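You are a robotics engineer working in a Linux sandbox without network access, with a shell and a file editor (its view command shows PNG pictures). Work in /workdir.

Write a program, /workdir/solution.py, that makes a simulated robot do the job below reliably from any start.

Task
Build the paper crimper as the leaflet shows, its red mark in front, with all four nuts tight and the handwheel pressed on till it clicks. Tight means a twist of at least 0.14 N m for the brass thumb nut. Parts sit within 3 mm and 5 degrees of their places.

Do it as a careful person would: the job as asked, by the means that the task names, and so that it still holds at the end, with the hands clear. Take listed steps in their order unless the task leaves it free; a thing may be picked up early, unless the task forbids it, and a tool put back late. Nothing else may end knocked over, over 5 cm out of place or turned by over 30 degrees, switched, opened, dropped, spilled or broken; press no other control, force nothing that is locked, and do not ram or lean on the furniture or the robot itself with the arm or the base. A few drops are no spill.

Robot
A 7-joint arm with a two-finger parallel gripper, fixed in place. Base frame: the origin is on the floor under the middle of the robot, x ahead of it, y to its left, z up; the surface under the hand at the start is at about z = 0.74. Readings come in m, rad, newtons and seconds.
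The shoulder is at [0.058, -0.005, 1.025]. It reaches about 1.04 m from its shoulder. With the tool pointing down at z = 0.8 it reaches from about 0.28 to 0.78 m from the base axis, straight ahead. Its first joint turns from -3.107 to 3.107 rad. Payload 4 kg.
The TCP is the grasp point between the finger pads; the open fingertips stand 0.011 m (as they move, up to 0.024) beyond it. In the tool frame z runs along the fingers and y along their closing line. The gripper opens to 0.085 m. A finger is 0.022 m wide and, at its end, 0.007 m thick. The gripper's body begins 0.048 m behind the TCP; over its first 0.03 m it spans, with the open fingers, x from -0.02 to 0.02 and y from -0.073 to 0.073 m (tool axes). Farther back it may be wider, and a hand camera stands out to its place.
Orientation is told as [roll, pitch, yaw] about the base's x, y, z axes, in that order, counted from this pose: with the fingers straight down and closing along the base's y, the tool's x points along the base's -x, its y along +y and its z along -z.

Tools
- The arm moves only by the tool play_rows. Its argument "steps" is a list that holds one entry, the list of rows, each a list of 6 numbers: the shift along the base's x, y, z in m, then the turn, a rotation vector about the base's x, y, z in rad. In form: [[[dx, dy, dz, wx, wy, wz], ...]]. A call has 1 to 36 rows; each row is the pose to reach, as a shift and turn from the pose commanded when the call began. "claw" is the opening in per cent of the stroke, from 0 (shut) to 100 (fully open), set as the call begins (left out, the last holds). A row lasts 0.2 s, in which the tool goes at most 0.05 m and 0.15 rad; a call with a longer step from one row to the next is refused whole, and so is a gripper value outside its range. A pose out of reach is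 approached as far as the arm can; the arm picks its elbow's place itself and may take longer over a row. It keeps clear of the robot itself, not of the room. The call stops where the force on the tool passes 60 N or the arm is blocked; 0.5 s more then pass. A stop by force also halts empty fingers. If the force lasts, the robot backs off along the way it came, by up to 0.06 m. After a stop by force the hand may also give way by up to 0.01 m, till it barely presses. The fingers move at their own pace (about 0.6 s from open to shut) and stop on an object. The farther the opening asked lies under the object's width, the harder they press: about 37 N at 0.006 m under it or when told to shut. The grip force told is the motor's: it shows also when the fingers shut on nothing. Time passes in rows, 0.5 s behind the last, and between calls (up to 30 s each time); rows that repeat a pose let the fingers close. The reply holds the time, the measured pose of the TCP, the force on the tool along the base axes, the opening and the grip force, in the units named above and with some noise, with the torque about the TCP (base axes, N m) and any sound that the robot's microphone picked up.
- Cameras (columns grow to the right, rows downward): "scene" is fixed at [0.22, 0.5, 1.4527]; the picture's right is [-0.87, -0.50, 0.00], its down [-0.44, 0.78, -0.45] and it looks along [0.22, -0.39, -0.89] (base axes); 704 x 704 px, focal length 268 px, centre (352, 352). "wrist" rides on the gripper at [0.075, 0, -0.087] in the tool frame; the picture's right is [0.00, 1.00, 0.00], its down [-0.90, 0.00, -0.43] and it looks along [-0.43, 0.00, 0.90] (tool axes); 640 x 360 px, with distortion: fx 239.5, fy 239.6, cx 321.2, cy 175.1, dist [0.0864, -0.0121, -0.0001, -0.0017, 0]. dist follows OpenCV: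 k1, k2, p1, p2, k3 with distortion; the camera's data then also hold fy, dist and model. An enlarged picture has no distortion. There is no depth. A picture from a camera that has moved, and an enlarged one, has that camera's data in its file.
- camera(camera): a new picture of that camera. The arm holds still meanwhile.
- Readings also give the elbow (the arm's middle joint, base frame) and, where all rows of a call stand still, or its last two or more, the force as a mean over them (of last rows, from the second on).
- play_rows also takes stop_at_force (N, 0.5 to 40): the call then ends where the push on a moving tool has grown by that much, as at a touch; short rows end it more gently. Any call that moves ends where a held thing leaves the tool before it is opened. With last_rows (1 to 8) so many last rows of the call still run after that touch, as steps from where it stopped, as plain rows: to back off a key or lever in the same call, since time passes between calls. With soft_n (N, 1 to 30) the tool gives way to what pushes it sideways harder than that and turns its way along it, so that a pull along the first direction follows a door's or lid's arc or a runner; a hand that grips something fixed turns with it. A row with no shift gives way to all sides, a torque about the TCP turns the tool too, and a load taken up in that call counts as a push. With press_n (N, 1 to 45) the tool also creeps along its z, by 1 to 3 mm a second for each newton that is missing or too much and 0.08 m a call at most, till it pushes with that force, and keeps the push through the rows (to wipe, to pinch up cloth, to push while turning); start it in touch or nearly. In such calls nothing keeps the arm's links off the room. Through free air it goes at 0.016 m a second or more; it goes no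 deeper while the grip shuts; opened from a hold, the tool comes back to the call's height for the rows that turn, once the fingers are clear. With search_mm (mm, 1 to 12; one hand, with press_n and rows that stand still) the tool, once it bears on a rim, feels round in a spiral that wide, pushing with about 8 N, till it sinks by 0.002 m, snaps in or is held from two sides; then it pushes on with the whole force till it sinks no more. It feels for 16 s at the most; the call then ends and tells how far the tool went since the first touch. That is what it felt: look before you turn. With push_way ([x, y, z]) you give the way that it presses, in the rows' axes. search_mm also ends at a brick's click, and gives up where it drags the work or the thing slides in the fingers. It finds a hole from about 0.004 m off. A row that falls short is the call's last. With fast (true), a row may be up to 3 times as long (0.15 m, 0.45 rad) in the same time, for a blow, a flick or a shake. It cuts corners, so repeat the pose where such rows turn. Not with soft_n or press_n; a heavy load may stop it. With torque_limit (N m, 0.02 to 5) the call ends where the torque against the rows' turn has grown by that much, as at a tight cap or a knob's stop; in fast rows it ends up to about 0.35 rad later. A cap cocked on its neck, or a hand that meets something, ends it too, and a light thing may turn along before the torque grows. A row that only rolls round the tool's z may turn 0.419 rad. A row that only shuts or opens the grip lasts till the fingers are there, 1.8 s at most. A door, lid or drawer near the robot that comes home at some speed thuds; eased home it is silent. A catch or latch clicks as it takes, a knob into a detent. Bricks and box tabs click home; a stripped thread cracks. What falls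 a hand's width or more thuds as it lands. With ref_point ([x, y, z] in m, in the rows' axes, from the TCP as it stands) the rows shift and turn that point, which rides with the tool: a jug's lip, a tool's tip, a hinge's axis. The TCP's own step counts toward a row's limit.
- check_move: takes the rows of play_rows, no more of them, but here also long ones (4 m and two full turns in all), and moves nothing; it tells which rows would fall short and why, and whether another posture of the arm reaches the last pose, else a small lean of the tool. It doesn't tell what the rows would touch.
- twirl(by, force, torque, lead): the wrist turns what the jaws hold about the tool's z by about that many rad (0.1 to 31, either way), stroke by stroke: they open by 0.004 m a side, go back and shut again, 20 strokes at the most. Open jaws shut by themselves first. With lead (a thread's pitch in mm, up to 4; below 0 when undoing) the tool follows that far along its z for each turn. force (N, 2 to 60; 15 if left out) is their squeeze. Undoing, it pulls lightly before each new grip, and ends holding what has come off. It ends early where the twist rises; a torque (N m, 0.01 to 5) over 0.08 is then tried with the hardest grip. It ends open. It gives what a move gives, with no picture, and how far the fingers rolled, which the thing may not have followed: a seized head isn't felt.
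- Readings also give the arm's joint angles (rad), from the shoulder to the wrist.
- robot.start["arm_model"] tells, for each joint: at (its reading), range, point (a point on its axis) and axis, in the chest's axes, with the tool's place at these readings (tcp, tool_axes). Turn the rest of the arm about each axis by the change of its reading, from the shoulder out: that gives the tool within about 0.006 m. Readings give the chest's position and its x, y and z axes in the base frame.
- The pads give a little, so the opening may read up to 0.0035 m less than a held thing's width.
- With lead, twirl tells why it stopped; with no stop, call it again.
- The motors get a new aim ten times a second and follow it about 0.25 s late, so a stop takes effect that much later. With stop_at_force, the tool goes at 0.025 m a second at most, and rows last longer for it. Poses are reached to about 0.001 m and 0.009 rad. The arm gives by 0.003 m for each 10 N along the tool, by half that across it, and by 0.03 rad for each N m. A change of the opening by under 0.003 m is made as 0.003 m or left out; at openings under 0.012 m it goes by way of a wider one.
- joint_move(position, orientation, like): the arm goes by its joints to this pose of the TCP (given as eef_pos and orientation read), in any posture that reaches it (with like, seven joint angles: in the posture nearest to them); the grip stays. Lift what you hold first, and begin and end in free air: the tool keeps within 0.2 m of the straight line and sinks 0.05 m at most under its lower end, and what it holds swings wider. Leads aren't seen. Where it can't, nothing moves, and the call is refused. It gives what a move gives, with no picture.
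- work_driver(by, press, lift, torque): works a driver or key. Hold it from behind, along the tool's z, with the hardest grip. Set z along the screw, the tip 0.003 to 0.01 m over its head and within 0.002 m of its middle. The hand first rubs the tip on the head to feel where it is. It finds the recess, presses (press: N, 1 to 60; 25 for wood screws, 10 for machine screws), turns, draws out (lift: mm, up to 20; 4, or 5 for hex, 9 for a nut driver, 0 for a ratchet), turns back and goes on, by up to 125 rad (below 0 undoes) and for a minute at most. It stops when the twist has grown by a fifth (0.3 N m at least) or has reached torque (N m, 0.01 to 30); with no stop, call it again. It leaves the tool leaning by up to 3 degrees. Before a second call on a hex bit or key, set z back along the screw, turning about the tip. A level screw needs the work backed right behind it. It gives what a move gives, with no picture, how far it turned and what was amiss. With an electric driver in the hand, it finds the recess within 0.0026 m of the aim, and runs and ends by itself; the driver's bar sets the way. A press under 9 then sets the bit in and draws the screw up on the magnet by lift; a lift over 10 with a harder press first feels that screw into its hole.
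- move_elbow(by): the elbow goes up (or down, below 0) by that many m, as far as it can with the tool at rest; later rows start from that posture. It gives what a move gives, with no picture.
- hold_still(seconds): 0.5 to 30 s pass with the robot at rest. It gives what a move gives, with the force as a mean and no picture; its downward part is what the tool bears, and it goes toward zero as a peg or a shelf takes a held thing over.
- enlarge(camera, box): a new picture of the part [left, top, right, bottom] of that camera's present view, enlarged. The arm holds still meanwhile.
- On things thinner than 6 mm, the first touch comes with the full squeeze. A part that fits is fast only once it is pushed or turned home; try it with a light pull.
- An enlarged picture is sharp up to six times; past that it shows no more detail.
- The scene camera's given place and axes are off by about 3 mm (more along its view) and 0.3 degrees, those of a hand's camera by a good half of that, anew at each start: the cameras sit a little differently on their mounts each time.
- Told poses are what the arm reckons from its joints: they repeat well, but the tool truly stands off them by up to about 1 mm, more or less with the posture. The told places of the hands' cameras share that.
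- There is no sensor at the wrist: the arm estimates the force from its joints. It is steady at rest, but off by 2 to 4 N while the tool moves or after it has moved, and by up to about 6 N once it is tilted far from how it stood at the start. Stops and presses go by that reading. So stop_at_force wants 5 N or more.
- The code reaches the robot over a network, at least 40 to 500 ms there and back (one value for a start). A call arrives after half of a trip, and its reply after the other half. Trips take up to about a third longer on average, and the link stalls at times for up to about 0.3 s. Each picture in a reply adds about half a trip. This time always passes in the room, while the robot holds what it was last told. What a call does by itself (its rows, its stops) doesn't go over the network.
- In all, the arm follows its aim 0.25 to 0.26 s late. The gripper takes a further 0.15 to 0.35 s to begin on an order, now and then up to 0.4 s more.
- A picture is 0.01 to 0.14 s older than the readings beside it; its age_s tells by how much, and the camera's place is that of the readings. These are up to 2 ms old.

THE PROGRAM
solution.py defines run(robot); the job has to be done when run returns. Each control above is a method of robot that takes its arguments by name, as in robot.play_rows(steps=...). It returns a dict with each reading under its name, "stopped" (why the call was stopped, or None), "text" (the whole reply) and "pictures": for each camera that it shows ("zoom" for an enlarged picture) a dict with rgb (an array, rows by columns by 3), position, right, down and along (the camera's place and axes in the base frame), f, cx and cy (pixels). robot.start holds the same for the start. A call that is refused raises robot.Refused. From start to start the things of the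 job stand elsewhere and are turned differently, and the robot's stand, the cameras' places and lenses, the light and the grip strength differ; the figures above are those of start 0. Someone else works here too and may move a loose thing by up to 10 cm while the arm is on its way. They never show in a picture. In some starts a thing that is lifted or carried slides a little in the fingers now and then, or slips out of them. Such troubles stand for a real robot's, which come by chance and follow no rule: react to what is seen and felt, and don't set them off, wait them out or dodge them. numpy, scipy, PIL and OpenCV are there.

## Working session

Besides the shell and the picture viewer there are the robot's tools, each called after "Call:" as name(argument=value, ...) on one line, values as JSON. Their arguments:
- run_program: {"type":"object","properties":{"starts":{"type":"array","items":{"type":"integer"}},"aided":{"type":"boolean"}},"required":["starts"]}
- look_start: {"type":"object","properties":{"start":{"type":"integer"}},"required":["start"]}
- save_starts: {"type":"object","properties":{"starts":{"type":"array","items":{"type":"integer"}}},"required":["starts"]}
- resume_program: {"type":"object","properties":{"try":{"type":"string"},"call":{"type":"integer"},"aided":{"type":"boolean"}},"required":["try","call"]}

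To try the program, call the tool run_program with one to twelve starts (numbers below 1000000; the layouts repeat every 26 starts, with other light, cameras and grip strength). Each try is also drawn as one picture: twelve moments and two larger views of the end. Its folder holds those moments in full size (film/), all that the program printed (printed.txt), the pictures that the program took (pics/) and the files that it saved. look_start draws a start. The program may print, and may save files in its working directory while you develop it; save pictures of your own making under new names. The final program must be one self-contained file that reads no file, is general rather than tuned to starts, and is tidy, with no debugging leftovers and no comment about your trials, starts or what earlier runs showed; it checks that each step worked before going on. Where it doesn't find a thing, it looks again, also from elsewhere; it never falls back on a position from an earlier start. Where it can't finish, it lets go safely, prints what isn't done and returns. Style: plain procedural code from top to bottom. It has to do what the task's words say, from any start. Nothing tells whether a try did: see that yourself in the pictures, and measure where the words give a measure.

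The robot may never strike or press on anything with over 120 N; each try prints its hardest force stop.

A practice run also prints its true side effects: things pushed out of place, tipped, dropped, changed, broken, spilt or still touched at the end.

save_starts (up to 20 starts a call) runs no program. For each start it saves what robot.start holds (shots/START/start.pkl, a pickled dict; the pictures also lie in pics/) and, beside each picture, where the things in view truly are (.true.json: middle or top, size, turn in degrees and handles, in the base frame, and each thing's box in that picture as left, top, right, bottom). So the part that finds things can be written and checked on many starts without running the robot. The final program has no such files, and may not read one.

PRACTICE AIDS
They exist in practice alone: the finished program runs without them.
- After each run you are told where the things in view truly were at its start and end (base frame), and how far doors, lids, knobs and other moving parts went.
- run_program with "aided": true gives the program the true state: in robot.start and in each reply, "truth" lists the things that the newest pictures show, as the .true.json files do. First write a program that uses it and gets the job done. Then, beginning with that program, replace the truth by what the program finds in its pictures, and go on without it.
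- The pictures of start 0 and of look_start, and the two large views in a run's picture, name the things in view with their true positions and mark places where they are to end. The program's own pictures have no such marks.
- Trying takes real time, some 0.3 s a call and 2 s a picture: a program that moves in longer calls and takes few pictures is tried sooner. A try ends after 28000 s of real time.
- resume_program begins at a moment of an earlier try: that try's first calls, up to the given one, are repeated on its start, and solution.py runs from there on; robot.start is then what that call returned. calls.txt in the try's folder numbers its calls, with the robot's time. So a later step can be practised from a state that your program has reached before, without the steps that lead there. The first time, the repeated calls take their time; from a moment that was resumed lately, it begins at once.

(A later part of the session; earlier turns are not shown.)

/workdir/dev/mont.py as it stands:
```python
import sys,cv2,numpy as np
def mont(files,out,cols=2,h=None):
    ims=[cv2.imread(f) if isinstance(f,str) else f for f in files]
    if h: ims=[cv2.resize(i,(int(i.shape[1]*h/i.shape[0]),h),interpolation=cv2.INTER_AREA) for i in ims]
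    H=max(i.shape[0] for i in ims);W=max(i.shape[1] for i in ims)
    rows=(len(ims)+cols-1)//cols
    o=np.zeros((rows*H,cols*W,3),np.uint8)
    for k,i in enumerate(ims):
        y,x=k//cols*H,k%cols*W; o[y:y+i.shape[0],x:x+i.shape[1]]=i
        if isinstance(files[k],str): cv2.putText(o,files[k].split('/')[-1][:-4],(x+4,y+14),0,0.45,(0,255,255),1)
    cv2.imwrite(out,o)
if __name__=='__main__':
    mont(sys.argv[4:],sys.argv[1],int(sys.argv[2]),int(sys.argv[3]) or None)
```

```bash
cd /workdir && ls -la . src dev runs && cat src/a_geo.py src/b_kit.py
```

```text
.:
total 40
drwxr-xr-x  8 agent agent 4096 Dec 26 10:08 .
drwxr-xr-x 22 root  root  4096 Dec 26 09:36 ..
drwxr-xr-x  2 agent agent 4096 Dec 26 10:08 dev
drwxr-xr-x  2 agent agent 4096 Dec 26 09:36 pics
drwxr-xr-x  7 agent agent 4096 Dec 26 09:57 runs
drwxr-xr-x 15 agent agent 4096 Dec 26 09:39 shots
-rw-r--r--  1 agent agent 4480 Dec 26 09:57 solution.py
drwxr-xr-x  2 agent agent 4096 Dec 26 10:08 src
drwxr-xr-x  3 agent agent 4096 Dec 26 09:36 start0

dev:
total 56
drwxr-xr-x 2 agent agent 4096 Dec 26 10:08 .
drwxr-xr-x 8 agent agent 4096 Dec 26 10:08 ..
-rw-r--r-- 1 agent agent  881 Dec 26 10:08 dv.py
-rw-r--r-- 1 agent agent  870 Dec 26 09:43 e1.py
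-rw-r--r-- 1 agent agent 2239 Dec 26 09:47 e2.py
-rw-r--r-- 1 agent agent 1170 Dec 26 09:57 e3.py
-rw-r--r-- 1 agent agent 5423 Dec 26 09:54 geo.py
-rw-r--r-- 1 agent agent 3310 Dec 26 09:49 lib0.py
-rw-r--r-- 1 agent agent 3997 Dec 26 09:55 measure.py
-rw-r--r-- 1 agent agent 3180 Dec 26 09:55 measure2.py
-rw-r--r-- 1 agent agent 1703 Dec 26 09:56 measure3.py
-rw-r--r-- 1 agent agent  712 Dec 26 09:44 mont.py
-rw-r--r-- 1 agent agent 2846 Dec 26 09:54 vis0.py

runs:
total 28
drwxr-xr-x 7 agent agent 4096 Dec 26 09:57 .
drwxr-xr-x 8 agent agent 4096 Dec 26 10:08 ..
drwxr-xr-x 4 agent agent 4096 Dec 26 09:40 002_start0
drwxr-xr-x 4 agent agent 4096 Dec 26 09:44 003_start0
drwxr-xr-x 4 agent agent 4096 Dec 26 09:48 004_start0
drwxr-xr-x 4 agent agent 4096 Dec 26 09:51 005_start0
drwxr-xr-x 4 agent agent 4096 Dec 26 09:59 006_start0

src:
total 36
drwxr-xr-x 2 agent agent 4096 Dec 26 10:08 .
drwxr-xr-x 8 agent agent 4096 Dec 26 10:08 ..
-rw-r--r-- 1 agent agent 6426 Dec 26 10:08 a_geo.py
-rw-r--r-- 1 agent agent 5819 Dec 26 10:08 b_kit.py
-rw-r--r-- 1 agent agent 9799 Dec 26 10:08 c_vision.py
"""Builds the paper crimper in the order of its leaflet.

Things are found by fitting their edges to pictures. Each part is looked at from close by, picked
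up, measured in the hand together with the base, put on, and checked in a further picture.
Lengths are in mm and angles in degrees unless said otherwise; poses are 4 x 4 matrices.
"""
import itertools

import cv2
import numpy as np
from scipy.ndimage import maximum_filter
from scipy.spatial import ConvexHull
from scipy.spatial.transform import Rotation

X, Y, Z = np.eye(3)
SAME = np.eye(4)


# ---------------------------------------------------------------- poses

def unit(v):
    return v / np.maximum(np.linalg.norm(v, axis=-1, keepdims=True), 1e-12)


def shift(*p):
    pose = np.eye(4)
    pose[:3, 3] = np.ravel(p)
    return pose


def turn(axis, angle):
    pose = np.eye(4)
    pose[:3, :3] = Rotation.from_rotvec(np.asarray(axis, float) * angle, degrees=True).as_matrix()
    return pose


def apply(pose, points):
    return np.asarray(points, float) @ pose[:3, :3].T + pose[:3, 3]


def inverse(pose):
    back = np.eye(4)
    back[:3, :3] = pose[:3, :3].T
    back[:3, 3] = -pose[:3, 3] @ pose[:3, :3]
    return back


def nudged(pose, step):
    """The pose shifted by step[:3] and turned about its own origin by step[3:] (rad)."""
    new = pose.copy()
    new[:3, :3] = Rotation.from_rotvec(step[3:]).as_matrix() @ pose[:3, :3]
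    new[:3, 3] += step[:3]
    return new


def step_between(start, end):
    spin = Rotation.from_matrix(end[:3, :3] @ start[:3, :3].T).as_rotvec()
    return np.r_[end[:3, 3] - start[:3, 3], spin]


def angle_between(a, b):
    return np.degrees(np.arccos(np.clip(unit(a) @ unit(b), -1, 1)))


def heading(v):
    return np.degrees(np.arctan2(v[1], v[0]))


def wrap(angle, period=360):
    return (angle + period / 2) % period - period / 2


# ---------------------------------------------------------------- shapes
# An edge is a table of samples: point, tangent, the normals of the two faces, rounding radius.
# A solid is a convex body, given by its corners and by its planes (normal, offset).

def edge_rows(points, tangents, first, second, radius):
    columns = [np.broadcast_to(np.asarray(c, float), points.shape) for c in (points, tangents, first, second)]
    return np.c_[np.hstack(columns), np.full(len(points), radius)]


def line(a, b, first=(0, 0, 0), second=(0, 0, 0), radius=0.0, spacing=2.5):
    a, b = np.asarray(a, float), np.asarray(b, float)
    count = max(2, int(round(np.linalg.norm(b - a) / spacing)))
    along = (np.arange(count)[:, None] + 1) / (count + 1)
    return edge_rows(a + along * (b - a), unit(b - a), first, second, radius)


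def spokes(axis, count):
    u = unit(np.cross(axis, X if abs(axis[0]) < 0.9 else Y))
    angles = np.arange(count)[:, None] * 2 * np.pi / count
    return np.cos(angles) * u + np.sin(angles) * np.cross(axis, u)


def ring(centre, normal, size, count=20, rim=False, radius=0.0):
    """A circle on a face: the mouth of a hole or, as a rim, the end of a cylinder."""
    out = spokes(normal, count)
    return edge_rows(np.asarray(centre) + (size - radius) * out - radius * normal, np.cross(normal, out),
                     normal, out if rim else normal, radius)


def box_edges(low, high, radius=0.0, spacing=2.5):
    ends = {-1: np.asarray(low, float) + radius, 1: np.asarray(high, float) - radius}
    edges = []
    for i in range(3):
        j, k = (i + 1) % 3, (i + 2) % 3
        for s in (-1, 1):
            for t in (-1, 1):
                a, b = ends[-1].copy(), ends[1].copy()
                a[j] = b[j] = ends[s][j]
                a[k] = b[k] = ends[t][k]
                edges.append(line(a, b, s * np.eye(3)[j], t * np.eye(3)[k], radius, spacing))
    return np.vstack(edges)


def hull(corners):
    corners = np.asarray(corners, float)
    return corners, np.unique(ConvexHull(corners).equations.round(6), axis=0)


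def box(low, high):
    return hull(list(itertools.product(*zip(low, high))))


def rod(radius, bottom, top, foot=(0, 0, 0)):
    return hull(np.vstack([foot + radius * spokes(Z, 16) + height * Z for height in (bottom, top)]))


def placed(solids, pose):
    moved = []
    for corners, planes in solids:
        normals = planes[:, :3] @ pose[:3, :3].T
        moved.append((apply(pose, corners), np.c_[normals, planes[:, 3] - normals @ pose[:3, 3]]))
    return moved


def corners_of(solids):
    return np.vstack([corners for corners, _ in solids])


def distances(points, solids, limit=30.0):
    """How far each point is from the nearest solid, up to the limit; below 0 inside one."""
    nearest = np.full(len(points), limit)
    for corners, planes in solids:
        near = ((points > corners.min(axis=0) - limit) & (points < corners.max(axis=0) + limit)).all(axis=1)
        if near.any():
            nearest[near] = np.minimum(nearest[near], (points[near] @ planes[:, :3].T + planes[:, 3]).max(axis=1))
    return nearest


def hidden(points, eye, solids, grow):
    """Which points the solids, grown by that much, hide from the eye."""
    blocked = np.zeros(len(points), bool)
    for _, planes in solids:
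        outside = points @ planes[:, :3].T + planes[:, 3] - grow
        rate = (eye - points) @ planes[:, :3].T
        rate = np.where(np.abs(rate) < 1e-9, 1e-9, rate)
        cut = -outside / rate
        enter = np.where(rate < 0, cut, 0).max(axis=1)
        leave = np.where(rate > 0, cut, 1).min(axis=1)
        blocked |= np.maximum(enter, 0) < np.minimum(leave, 1)
    return blocked


def outline(shape, eye):
    """Points and tangents of the edges that an eye, given in the shape's frame, sees."""
    point, tangent, first, second, radius = np.hsplit(shape["edges"], [3, 6, 9, 12])
    sight = unit(eye - point)
    facing = np.maximum((first * sight).sum(1), (second * sight).sum(1)) > 0.08
    sharp = radius[:, 0] == 0
    points, tangents = [point[sharp & facing]], [tangent[sharp & facing]]
    for sign in (-1, 1):
        side = sign * unit(np.cross(tangent, sight))
        grazed = ~sharp & ((side * first).sum(1) >= 0) & ((side * second).sum(1) >= 0)
        points.append((point + radius * side)[grazed])
        tangents.append(tangent[grazed])
    points, tangents = np.vstack(points), np.vstack(tangents)
    seen = ~hidden(points, eye, shape["solids"], -0.7)
    seen &= np.abs((unit(eye - points) * tangents).sum(1)) < 0.97
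    return points[seen], tangents[seen]


# ---------------------------------------------------------------- the kit
# A part's frame lies in its middle, with z along its holes or its axis. The base's frame lies in
# the middle of the plate's top, with x to the right when the red mark is in front.

TABLE_HEIGHT = 740
MAT = np.array([700, 300, 8])
PLATE = np.array([190, 150, 14])
STUDS = [np.array([x, y, 0]) for x in (-75, 75) for y in (-24, 24)]
PINS = [np.array([x, y, 0]) for x in (-42, 42) for y in (-44, 44)]
STUD_TOP, PIN_TOP, SHAFT_END = 86, 11.5, 112

# Colours as log(red / green) and log(blue / green).
TINTS = {"mat": (-0.15, 0.05), "teal": (-0.46, -0.08), "cream": (0.04, -0.12), "wood": (0.19, -0.36),
         "brass": (0.3, -0.95), "red": (0.8, 0.15), "steel": (0.02, -0.02)}


def bar_shape(half, holes=(), hole_size=0.0, spacing=2.5):
    half = np.array(half, float)
    mouths = [ring((x, 0, side * half[2]), side * Z, hole_size) for x in holes for side in (-1, 1)]
    return dict(edges=np.vstack([box_edges(-half, half, spacing=spacing)] + mouths), solids=[box(-half, half)])


def block_shape():
    edges = bar_shape((35, 8, 16), (-24, 24), 3.5)["edges"]
    edges = [edges[(np.abs(edges[:, 0]) > 6.5) | (edges[:, 2] < 15)]]
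    for s in (-1, 1):
        edges.append(line((5.5 * s, -8, 16), (5.5 * s, 8, 16), Z, -s * X))
        edges.append(line((-5.5, 8 * s, 5.5), (5.5, 8 * s, 5.5), Z, s * Y))
        edges += [line((5.5 * s, 8 * t, 16), (5.5 * s, 8 * t, 5.5), t * Y, -s * X) for t in (-1, 1)]
    solids = [box((-35, -8, -16), (35, 8, 5.5)), box((-35, -8, -16), (-5.5, 8, 16)), box((5.5, -8, -16), (35, 8, 16))]
    return dict(edges=np.vstack(edges), solids=solids)


def roller_shape(shaft_end):
    edges = [line(-62 * Z, 62 * Z, radius=15.5)]
    for s, end in ((-1, 88), (1, shaft_end)):
        edges += [ring(66 * s * Z, s * Z, 14.8, 48, rim=True), ring(end * s * Z, s * Z, 5, 24, rim=True, radius=1),
                  line(67 * s * Z, (end - 1) * s * Z, radius=5)]
    return dict(edges=np.vstack(edges), solids=[rod(15.5, -66, 66), rod(5, -88, shaft_end)])


def nut_shape():
    edges = [line(-4.5 * Z, 4.5 * Z, radius=11, spacing=1.5)]
    for s in (-1, 1):
        edges += [ring(5.5 * s * Z, s * Z, 11, 48, rim=True, radius=1), ring(5.5 * s * Z, s * Z, 3.2, 24)]
    return dict(edges=np.vstack(edges), solids=[rod(10.8, -5.3, 5.3)])


def wheel_shape():
    edges = [ring(-7 * Z, -Z, 24.3, 60, rim=True), ring(-7 * Z, -Z, 5.25, 30), ring(7 * Z, Z, 24.9, 60, rim=True),
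             line(-7 * Z, 7 * Z, radius=24.9, spacing=1.5), ring(10 * Z, Z, 22, 40, rim=True)]
    return dict(edges=np.vstack(edges), solids=[rod(25, -7, 7), rod(22, 7, 10)])


def peg_shape():
    edges = [ring(7 * s * Z, s * Z, 7, 40, rim=True, radius=1.2) for s in (-1, 1)]
    edges += [line(-6 * Z, 6 * Z, radius=7, spacing=1.5), line(-18 * Z, -8 * Z, radius=3)]
    return dict(edges=np.vstack(edges), solids=[rod(6.9, -6.8, 6.8), rod(3, -19, -6.8)])


def base_shape():
    low, high = -PLATE * (0.5, 0.5, 1), PLATE * (0.5, 0.5, 0)
    mark = box_edges((-30, -73.5, -1), (30, -66.5, 0), spacing=3)
    edges = [box_edges(low + (0.8, 0.8, 0), high - (0.8, 0.8, 0), 1.0, 5), mark[mark[:, 2] == 0]]
    solids = [box(low + (0.8, 0.8, 0), high - (0.8, 0.8, 0))]
    for feet, top in ((STUDS, STUD_TOP - 0.3), (PINS, PIN_TOP)):
        for foot in feet:
            edges += [line(foot + 2 * Z, foot + (top - 2) * Z, radius=3, spacing=3), ring(foot + top * Z, Z, 1.85, 10)]
            solids.append(rod(3, 0, top - 0.5, foot))
    return dict(edges=np.vstack(edges), solids=solids)


def leaflet_shape():
    """The board that leans back behind the mat; its frame lies in the middle of its foot."""
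    foot, top = np.array([0, 0, 3.0]), np.array([0, 150, 263.0])
    face = unit(np.cross(X, top - foot))
    edges = [line(end - 210 * X, end + 210 * X, face, face, spacing=8) for end in (foot, top)]
    edges += [line(foot + x * X, top + x * X, face, face, spacing=8) for x in (-210, 210)]
    corners = [end + x * X for end in (foot, top, 150 * Y) for x in (-210, 210)]
    return dict(edges=np.vstack(edges), solids=[hull(corners)])


ON_SIDE, ON_END, OVERTURNED = turn(X, 90), turn(Y, 90), turn(X, 180)

# rests: the ways in which a thing can lie; period: the turn after which it then looks the same.
SHAPES = {
    "mat": dict(bar_shape(MAT / 2, spacing=12), tint="mat", rests=[(SAME, 180)]),
    "base": dict(base_shape(), tint="teal", rests=[(SAME, 360)]),
    "leaflet": leaflet_shape(),
    "gold roller": dict(roller_shape(SHAFT_END), tint="brass", count=1, rests=[(ON_END, 360)]),
    "silver roller": dict(roller_shape(88), tint="steel", count=1, rests=[(ON_END, 180)]),
    "feed table": dict(bar_shape((58, 20, 20.5), (-42, 42), 3.35), tint="wood", count=2,
                       rests=[(SAME, 180), (ON_SIDE, 180)]),
    "handwheel": dict(wheel_shape(), tint="red", count=1, rests=[(ON_END, 360), (SAME, 1), (OVERTURNED, 1)]),
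    "bearing block": dict(block_shape(), tint="cream", count=4,
                          rests=[(SAME, 180), (ON_SIDE, 360), (OVERTURNED, 180), (ON_END, 360)]),
    "bearing cap": dict(bar_shape((35, 8, 4), (-24, 24), 3.5), tint="teal", count=2,
                        rests=[(SAME, 180), (ON_SIDE, 180)]),
    "thumb nut": dict(nut_shape(), tint="brass", count=4, rests=[(SAME, 1), (ON_END, 180)]),
    "guide peg": dict(peg_shape(), tint="red", count=2, rests=[(SAME, 1), (ON_END, 360), (OVERTURNED, 1)]),
    "peg stand": dict(bar_shape((10, 10, 8), (0,), 3.4), tint="wood", count=2, rests=[(SAME, 90)]),
}


def solids_of(kind, pose):
    return placed(SHAPES[kind]["solids"], pose)


def resting(kind, pose, height):
    """The pose raised or lowered till the thing's lowest point is at that height."""
    return shift((height - corners_of(solids_of(kind, pose))[:, 2].min()) * Z) @ pose
```

```bash
cd /workdir && cat src/c_vision.py dev/dv.py dev/lib0.py && cat /tmp/t1.py
```

```text
# ---------------------------------------------------------------- pictures

def camera_pose(picture):
    pose = shift(1000 * np.asarray(picture["position"]))
    axes = np.transpose([picture["right"], picture["down"], picture["along"]])
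    pose[:3, :3] = Rotation.from_matrix(axes).as_matrix()
    return pose


def make_view(picture, correction=SAME, screens=()):
    """A picture without distortion; screens are solids that may hide things in it."""
    image = cv2.GaussianBlur(np.asarray(picture["rgb"], np.float32), (0, 0), 0.8)
    return dict(image=image, told=camera_pose(picture), camera=camera_pose(picture) @ correction, f=picture["f"],
                centre=np.array([picture["cx"], picture["cy"]]) - 0.5, screens=list(screens), cast=np.zeros(2))


def project(view, points):
    local = apply(inverse(view["camera"]), points)
    depth = np.maximum(local[..., 2:], 1.0)
    return view["f"] * local[..., :2] / depth + view["centre"], depth[..., 0]


def inside(view, pixels, margin=3):
    height, width = view["image"].shape[:2]
    return ((pixels >= margin) & (pixels < (width - margin, height - margin))).all(axis=-1)


def sample(image, pixels):
    return cv2.remap(image, pixels.astype(np.float32), None, cv2.INTER_LINEAR, borderMode=cv2.BORDER_REPLICATE)


def tint_of(colours):
    return np.log((colours[..., ::2] + 6) / (colours[..., 1:2] + 6))


def likeness(colours, cast, name):
    """From 0 to 1: how much nearer the colours are to the named tint than to any other."""
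    tint = tint_of(colours) - cast
    away = {other: np.linalg.norm(tint - value, axis=-1) for other, value in TINTS.items()}
    alike = {name} | ({"cream", "steel"} if name in ("cream", "steel") else set())
    lead = np.min([away[n] for n in away if n not in alike], axis=0) - np.min([away[n] for n in alike], axis=0)
    return np.clip(0.5 + lead / 0.16, 0, 1)


def colour_match(view, kind, pose):
    """The share of the thing's silhouette that has its colour."""
    mask = np.zeros(view["image"].shape[:2], np.uint8)
    corners = solids_of(kind, pose)[0][0]
    cv2.fillConvexPoly(mask, cv2.convexHull(np.round(project(view, corners)[0]).astype(np.int32)), 1)
    if not mask.any():
        return 0.0
    return float(likeness(view["image"][mask > 0], view["cast"], SHAPES[kind]["tint"]).mean())


def match_edges(view, shape, pose, reach, screens=()):
    """Pairs the edge samples in sight with the picture's edges within about `reach`.

    Gives the samples, the directions in which they are off, by how much, and their weights.
    """
    eye = view["camera"][:3, 3]
    points, tangents = outline(shape, apply(inverse(pose), eye))
    points, tangents = apply(pose, points), tangents @ pose[:3, :3].T
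    pixels, depth = project(view, points)
    keep = inside(view, pixels) & ~hidden(points, eye, view["screens"] + list(screens), 0.7)
    if keep.sum() < 4:
        return np.zeros((0, 3)), np.zeros((0, 3)), np.zeros(0), np.zeros(0)
    points, tangents, pixels, scale = points[keep], tangents[keep], pixels[keep], view["f"] / depth[keep]
    along = unit(project(view, points + 0.1 * tangents)[0] - pixels)
    across = along[:, ::-1] * (-1, 1)
    spread = max(1.5, reach * np.median(scale))
    offsets = np.arange(-np.ceil(2 * spread) - 2, np.ceil(2 * spread) + 3)
    profile = np.mean([sample(view["image"], (pixels + slide * along)[:, None] + offsets[:, None] * across[:, None])
                       for slide in (-2, 0, 2)], axis=0)
    slope = np.linalg.norm(profile[:, 2:] - profile[:, :-2], axis=2)
    left, middle, right = slope[:, :-2], slope[:, 1:-1], slope[:, 2:]
    contrast = (middle / (np.linalg.norm(profile[:, 2:-2], axis=2) + 40)) ** 2
    strength = np.where((middle > left) & (middle >= right), contrast / (contrast + 0.05 ** 2), 0)
    where = offsets[2:-2] + np.clip(0.5 * (left - right) / np.minimum(left - 2 * middle + right, -1e-6), -1, 1)
    best = np.arange(len(points)), np.argmax(strength * np.exp(-0.5 * (where / spread) ** 2), axis=1)
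    gap, strength = where[best], strength[best]
    ways = np.c_[across, -(across * (pixels - view["centre"])).sum(1) / view["f"]] @ view["camera"][:3, :3].T
    return points, ways, gap / scale, strength / (1 + (gap / (0.6 * spread)) ** 2) ** 2


def edge_noise(view, pose, reach):
    return 0.8 * max(reach, 1.5 * project(view, pose[:3, 3])[1] / view["f"])


REACHES = (4, 3, 2, 1.5, 1, 0.7, 0.5, 0.35, 0.35)


def fit(views, shape, guess, slack, axes=SAME, screens=(), start=None, reaches=REACHES):
    """The pose near the guess at which the shape's edges match best, and how well (0 to 1).

    slack tells how far off the guess may be, along and about the three axes.
    """
    basis = np.kron(np.eye(2), axes[:3, :3])
    prior = basis @ np.diag(np.r_[slack[:3], np.radians(slack[3:])] ** -2.0) @ basis.T
    pose = guess if start is None else start
    for reach in reaches:
        matrix, pull, weights = prior.copy(), prior @ step_between(pose, guess), []
        for view in views:
            points, ways, gaps, weight = match_edges(view, shape, pose, reach, screens)
            rows = np.c_[ways, np.cross(points - pose[:3, 3], ways)]
            trust = weight / edge_noise(view, pose, reach) ** 2
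            matrix += rows.T @ (rows * trust[:, None])
            pull += rows.T @ (trust * gaps)
            weights.append(weight)
        pose = nudged(pose, np.linalg.solve(matrix, pull))
    weights = np.concatenate(weights)
    return pose, float(weights.sum() / max(len(weights), 30))


def fit_widely(views, shape, guess, slack, axes=SAME, screens=(), tries=24, enough=0.75, reaches=REACHES):
    """Like fit, but tried from further places within the slack till the match is good."""
    random = np.random.default_rng(0)
    basis = np.kron(np.eye(2), axes[:3, :3])
    best = fit(views, shape, guess, slack, axes, screens, reaches=reaches)
    for _ in range(tries):
        if best[1] >= enough:
            break
        step = basis @ (random.normal(size=6) * np.r_[slack[:3], np.radians(slack[3:])])
        start = nudged(best[0], 0.5 * step) if random.random() < 0.5 else nudged(guess, step)
        best = max(best, fit(views, shape, guess, slack, axes, screens, start, reaches), key=lambda found: found[1])
    return best


def top_view(view, plane, extent, pitch):
    """The picture laid on a level plane, within the extent: the image, and its first pixel's pose."""
    height, width = view["image"].shape[:2]
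    camera = inverse(plane) @ view["camera"]
    rays = np.c_[([(0, 0), (width, 0), (0, height), (width, height)] - view["centre"]) / view["f"], np.ones(4)]
    rays = rays @ camera[:3, :3].T
    reached = camera[:2, 3] + rays[:, :2] * camera[2, 3] / np.maximum(-rays[:, 2:], 0.01)
    low, high = np.clip([reached.min(axis=0), reached.max(axis=0)], -np.asarray(extent), extent)
    x, y = np.meshgrid(np.arange(low[0], high[0] + pitch, pitch), np.arange(low[1], high[1] + pitch, pitch))
    pixels = project(view, apply(plane, np.dstack([x, y, 0 * x])))[0]
    return sample(view["image"], pixels), inside(view, pixels), plane @ shift(*low, 0)


def edge_field(image):
    """Edge directions as doubled-angle vectors, of length near 1 on any clear edge."""
    smooth = cv2.GaussianBlur(image, (0, 0), 1.0)
    dx, dy = (cv2.Sobel(smooth, -1, *order) / 4 for order in ((1, 0), (0, 1)))
    xx, xy, yy = (dx * dx).sum(2), (dx * dy).sum(2), (dy * dy).sum(2)
    floor = (0.035 * (np.linalg.norm(smooth, axis=2) + 40)) ** 2
    return (yy - xx) / (xx + yy + floor), -2 * xy / (xx + yy + floor)


def sightings(view, kind, rest, period, ground, extent, pitch=1.0, most=6):
    """Poses at which the top outline and the colour of a thing lying on the ground show best."""
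    shape, lying = SHAPES[kind], resting(kind, rest, 0)
    points, tangents = outline(shape, apply(inverse(lying), 1e5 * Z))
    points, tangents = apply(lying, points), tangents @ lying[:3, :3].T
    level = np.percentile(points[:, 2], 60 if kind != "base" else 10)
    points, tangents = (values[np.abs(points[:, 2] - level) < 4] for values in (points, tangents))
    image, valid, origin = top_view(view, ground @ shift(level * Z), extent, pitch)
    colour = likeness(image, view["cast"], shape["tint"]) * valid
    layers = [(layer * valid).astype(np.float32) for layer in (*edge_field(image), colour)]
    size = int(np.linalg.norm(points[:, :2], axis=1).max() / pitch) + 2
    angles = np.linspace(0, period, int(np.ceil(period / min(15, 140 / size))), endpoint=False)
    best, best_angle = np.zeros(valid.shape, np.float32), np.zeros(valid.shape)
    for angle in angles:
        x, y = np.round(apply(turn(Z, angle), points)[:, :2] / pitch + size).astype(int).T
        double = 2 * (np.arctan2(tangents[:, 1], tangents[:, 0]) + np.radians(angle))
        kernels = np.zeros((3, 2 * size + 1, 2 * size + 1), np.float32)
        np.add.at(kernels[0], (y, x), np.cos(double) / len(x))
        np.add.at(kernels[1], (y, x), np.sin(double) / len(x))
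        body = apply(turn(Z, angle) @ lying, shape["solids"][0][0])[:, :2] / pitch + size
        cv2.fillConvexPoly(kernels[2], cv2.convexHull(np.round(body).astype(np.int32)), 1)
        kernels[2] /= kernels[2].sum()
        cosine, sine, coloured = (cv2.filter2D(layer, -1, kernel, borderType=cv2.BORDER_CONSTANT)
                                  for layer, kernel in zip(layers, kernels))
        score = (cosine + sine + 0.1) * coloured
        best_angle[score > best] = angle
        best = np.maximum(best, score)
    rows, columns = np.nonzero((best == maximum_filter(best, max(9, size // 2))) & (best > 0.25))
    order = np.argsort(-best[rows, columns])[:most]
    return [origin @ shift(pitch * columns[i], pitch * rows[i], -level) @ turn(Z, best_angle[rows[i], columns[i]]) @ lying
            for i in order]
import sys,glob,pickle,json,time; sys.path.insert(0,'/workdir/dev')
from mont import mont
for _f in sorted(glob.glob('/workdir/src/*.py')): exec(compile(open(_f).read(),_f,'exec'))
np.set_printoptions(precision=2,suppress=True,linewidth=170)
def canvas(view,gain=1.15): return np.clip(view['image'][:,:,::-1]*gain,0,255).astype(np.uint8).copy()
def draw(view,shape,pose,im=None,screens=(),label=None):
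    if im is None: im=canvas(view)
    pts,n,gap,w=match_edges(view,shape,pose,0.35,screens)
    for u,ww in zip(project(view,pts)[0],w):
        cv2.circle(im,(int(u[0]*16),int(u[1]*16)),12,(0,255,0) if ww>0.3 else (0,0,255),-1,cv2.LINE_AA,4)
    if label: cv2.putText(im,label,tuple(int(x) for x in project(view,pose[:3,3])[0]),0,.4,(0,255,255),1)
    return im
def ps(P): return f"{P[:3,3].round(1)} rpy {Rotation.from_matrix(P[:3,:3]).as_euler('xyz',degrees=True).round(1)}"
import time, builtins
_log=open("log.txt","w")
def print(*a):
    builtins.print(*a,file=_log,flush=True)
import numpy as np, cv2
from scipy.spatial.transform import Rotation as Rot
R0=np.diag([-1.,1,-1])
S={}
def note(r):
    if 'eef_pos' in r:
        S['p']=np.array(r['eef_pos']); S['R']=Rot.from_euler('xyz',r['orientation']).as_matrix()@R0; S['r']=r
    return r
def down(yaw_deg): return Rot.from_euler('z',yaw_deg,degrees=True).as_matrix()@R0
def brief(r):
    return f"t={r['clock']} p={r['eef_pos']} o={r['orientation']} F={r['ft_force']} M={r['moment']} w={r['gripper_width']} g={r['grasp_force']} q={r['joint angles']} stop={r['stopped']} pics={list(r.get('pictures',{}))}"
def move(robot,p,R=None,step=0.04,turn=0.13,hold=0,**kw):
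    R=S['R'] if R is None else R
    d=np.array(p)-S['p']
    def split(p,R):
        q=Rot.from_matrix(R@R0).as_quat(); yaw=2*np.arctan2(q[2],q[3]); az=np.arctan2(p[1],p[0])
        yaw=(yaw-az+2*np.pi)%(2*np.pi)-2*np.pi+az
        return yaw,(Rot.from_euler('z',-yaw)*Rot.from_quat(q)).as_rotvec()
    y0,t0=split(S['p'],S['R']); y1,t1=split(p,R)
    n=max(1,int(np.ceil(max(np.linalg.norm(d)/step,np.hypot(y1-y0,np.linalg.norm(t1-t0))/turn))))
    if n>34:
        mid=(Rot.from_euler('z',(y0+y1)/2)*Rot.from_rotvec((t0+t1)/2)).as_matrix()@R0
        move(robot,S['p']+d/2,mid); return move(robot,p,R,step,turn,hold,**kw)
    rows=[]
    for i in range(n):
        s=(i+1)/n
        Ri=(Rot.from_euler('z',y0+(y1-y0)*s)*Rot.from_rotvec(t0+(t1-t0)*s)).as_matrix()@R0
        rows.append(list(map(float,np.r_[d*s,Rot.from_matrix(Ri@S['R'].T).as_rotvec()])))
    rows+=[rows[-1]]*hold
    r=note(robot.play_rows(steps=[rows],**kw))
    print('move',np.round(p,4),brief(r))
    extra=[l for l in r['text'].split('\n') if l.split(':')[0] not in ('clock','eef_pos','orientation','ft_force','moment','gripper_width','grasp_force','joint angles','elbow','chest position','chest axes')]
    if extra: print('    ',extra)
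    return r
def grip(robot,pc,n=1):
    r=note(robot.play_rows(steps=[[[0]*6]*n],claw=pc)); print('grip',pc,brief(r)); return r
def project(pic,X):
    X=np.atleast_2d(X); c=(X-pic['position'])@np.array([pic['right'],pic['down'],pic['along']]).T
    x,y=c[:,0]/c[:,2],c[:,1]/c[:,2]
    if 'dist' in pic:
        k1,k2,p1,p2,k3=pic['dist']; r2=x*x+y*y; s=1+k1*r2+k2*r2*r2
        x,y=x*s+2*p1*x*y+p2*(r2+2*x*x),y*s+p1*(r2+2*y*y)+2*p2*x*y
    return np.c_[pic['f']*x+pic['cx'],pic.get('fy',pic['f'])*y+pic['cy']]
def wristcam():
    R=S['R']; 
    return dict(position=S['p']+R@[0.075,0,-0.087],right=R@[0,1,0],down=R@[-0.9023,0,-0.4312],along=R@[-0.4312,0,0.9023],f=239.5,cx=321.2,cy=175.1)
def zoom(robot,X,rad,cam='wrist'):
    c=wristcam() if cam=='wrist' else S['scene']
    u=project(c,X)[0]; h=c['f']*rad/np.dot(np.array(X)-c['position'],c['along'])
    a=16/9 if cam=='wrist' else 1
    box=[u[0]-h*a,u[1]-h,u[0]+h*a,u[1]+h]
    W,H=(640,360) if cam=='wrist' else (704,704)
    box=[int(max(0,box[0])),int(max(0,box[1])),int(min(W,box[2])),int(min(H,box[3]))]
    r=robot.enlarge(camera=cam,box=box); z=r['pictures']['zoom']; print('zoom',box,z['rgb'].shape,z['f'],z['cx'],z['cy'],list(r.keys()))
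    return r
def begin(robot):
    note(robot.start)
    if 'scene' in robot.start.get('pictures',{}): S['scene']=robot.start['pictures']['scene']
exec(open('dev/dv.py').read())
out=[]
for s in range(13):
    t=time.time()
    st=pickle.load(open(f'shots/{s}/start.pkl','rb')); v=make_view(st['pictures']['scene'])
    c=[]
    for g in sightings(v,'mat',SAME,180,shift(0,0,740),(1200,1200),8,3):
        P,q=fit([v],SHAPES['mat'],g,(20,20,2,.2,.2,5),reaches=(12,8,6,4,3,2,2)); c.append((q*colour_match(v,'mat',P),q,P))
    c.sort(key=lambda x:-x[0]); M=c[0][2]
    if M[:2,1]@M[:2,3]<0: M=M@turn(Z,180)
    L,q=fit_widely([v],SHAPES['leaflet'],M@shift(0,210,-4),(40,30,1,.2,.2,6),M,tries=60,enough=.6,reaches=(20,14,10,6,4,3,2))
    print(s,[(round(a,2),round(b,2)) for a,b,_ in c],ps(M),'leaf',round(q,2),ps(inverse(M)@L),round(time.time()-t,1))
    im=draw(v,SHAPES['mat'],M); out.append(draw(v,SHAPES['leaflet'],L,im))
mont(out[:4],'/tmp/a.png',2)
```

View /workdir/start0/pics/000_scene.png

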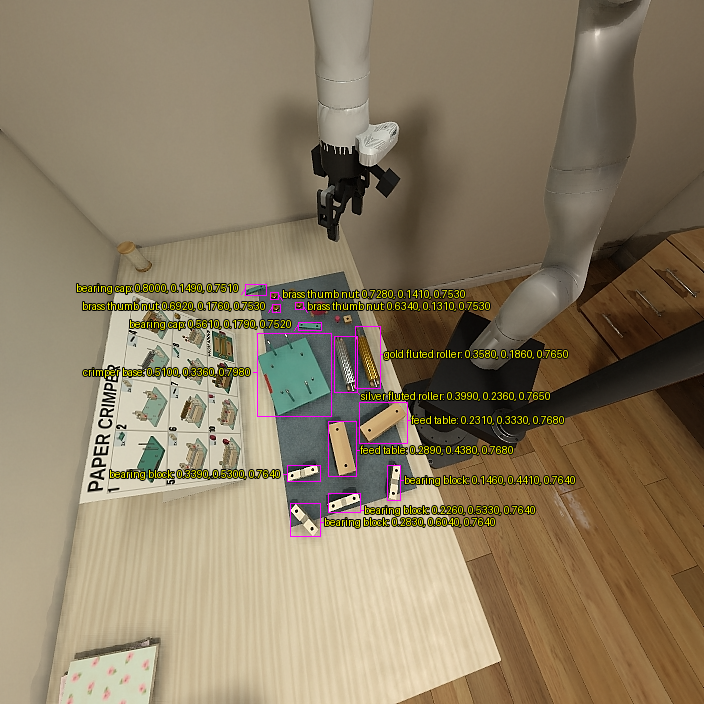

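View /workdir/start0/pics/000_wrist.png

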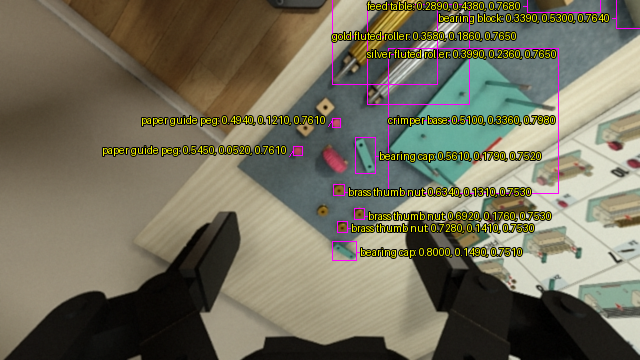

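```bash
cd /workdir && ls runs/*/pics | head -120; ls pics; cat runs/002_start0/calls.txt | head -30
```

```text
runs/002_start0/pics:
000_scene.json
000_scene.png
000_wrist.json
000_wrist.png
001_zoom.json
001_zoom.png
002_zoom.json
002_zoom.png
003_zoom.json
003_zoom.png
004_zoom.json
004_zoom.png
005_zoom.json
005_zoom.png
006_zoom.json
006_zoom.png
007_zoom.json
007_zoom.png
008_zoom.json
008_zoom.png
009_zoom.json
009_zoom.png
010_zoom.json
010_zoom.png
011_zoom.json
011_zoom.png
012_zoom.json
012_zoom.png

runs/003_start0/pics:
000_scene.json
000_scene.png
000_wrist.json
000_wrist.png
001_zoom.json
001_zoom.png
003_zoom.json
003_zoom.png
004_wrist.json
004_wrist.png
007_zoom.json
007_zoom.png
008_zoom.json
008_zoom.png
013_zoom.json
013_zoom.png
018_zoom.json
018_zoom.png
022_zoom.json
022_zoom.png
027_zoom.json
027_zoom.png
032_zoom.json
032_zoom.png
037_zoom.json
037_zoom.png
041_zoom.json
041_zoom.png

runs/004_start0/pics:
000_scene.json
000_scene.png
000_wrist.json
000_wrist.png
003_zoom.json
003_zoom.png
006_zoom.json
006_zoom.png
008_zoom.json
008_zoom.png
010_zoom.json
010_zoom.png
013_zoom.json
013_zoom.png
015_zoom.json
015_zoom.png
018_zoom.json
018_zoom.png
020_zoom.json
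020_zoom.png
022_zoom.json
022_zoom.png
027_zoom.json
027_zoom.png
031_zoom.json
031_zoom.png

runs/005_start0/pics:
000_scene.json
000_scene.png
000_wrist.json
000_wrist.png
003_zoom.json
003_zoom.png
005_zoom.json
005_zoom.png
008_zoom.json
008_zoom.png
010_zoom.json
010_zoom.png
013_zoom.json
013_zoom.png
015_zoom.json
015_zoom.png
017_zoom.json
017_zoom.png
020_zoom.json
020_zoom.png
022_zoom.json
022_zoom.png
027_zoom.json
027_zoom.png
031_zoom.json
031_zoom.png
036_zoom.json
036_zoom.png
041_zoom.json
041_zoom.png
046_zoom.json
1 0.1 s enlarge
2 0.2 s enlarge
3 0.3 s enlarge
4 0.5 s enlarge
5 0.8 s enlarge
6 1.0 s enlarge
7 1.1 s enlarge
8 1.3 s enlarge
9 1.4 s enlarge
10 1.6 s enlarge
11 1.7 s enlarge
12 1.8 s enlarge
```

```bash
cd /workdir && python3 dev/mont.py /tmp/a.png 4 340 runs/002_start0/pics/0{01,02,03,04,05,06,07,08,09,10,11,12}_zoom.png; python3 dev/mont.py /tmp/b.png 3 300 runs/003_start0/pics/*_zoom.png
```

```text
(no output)
```

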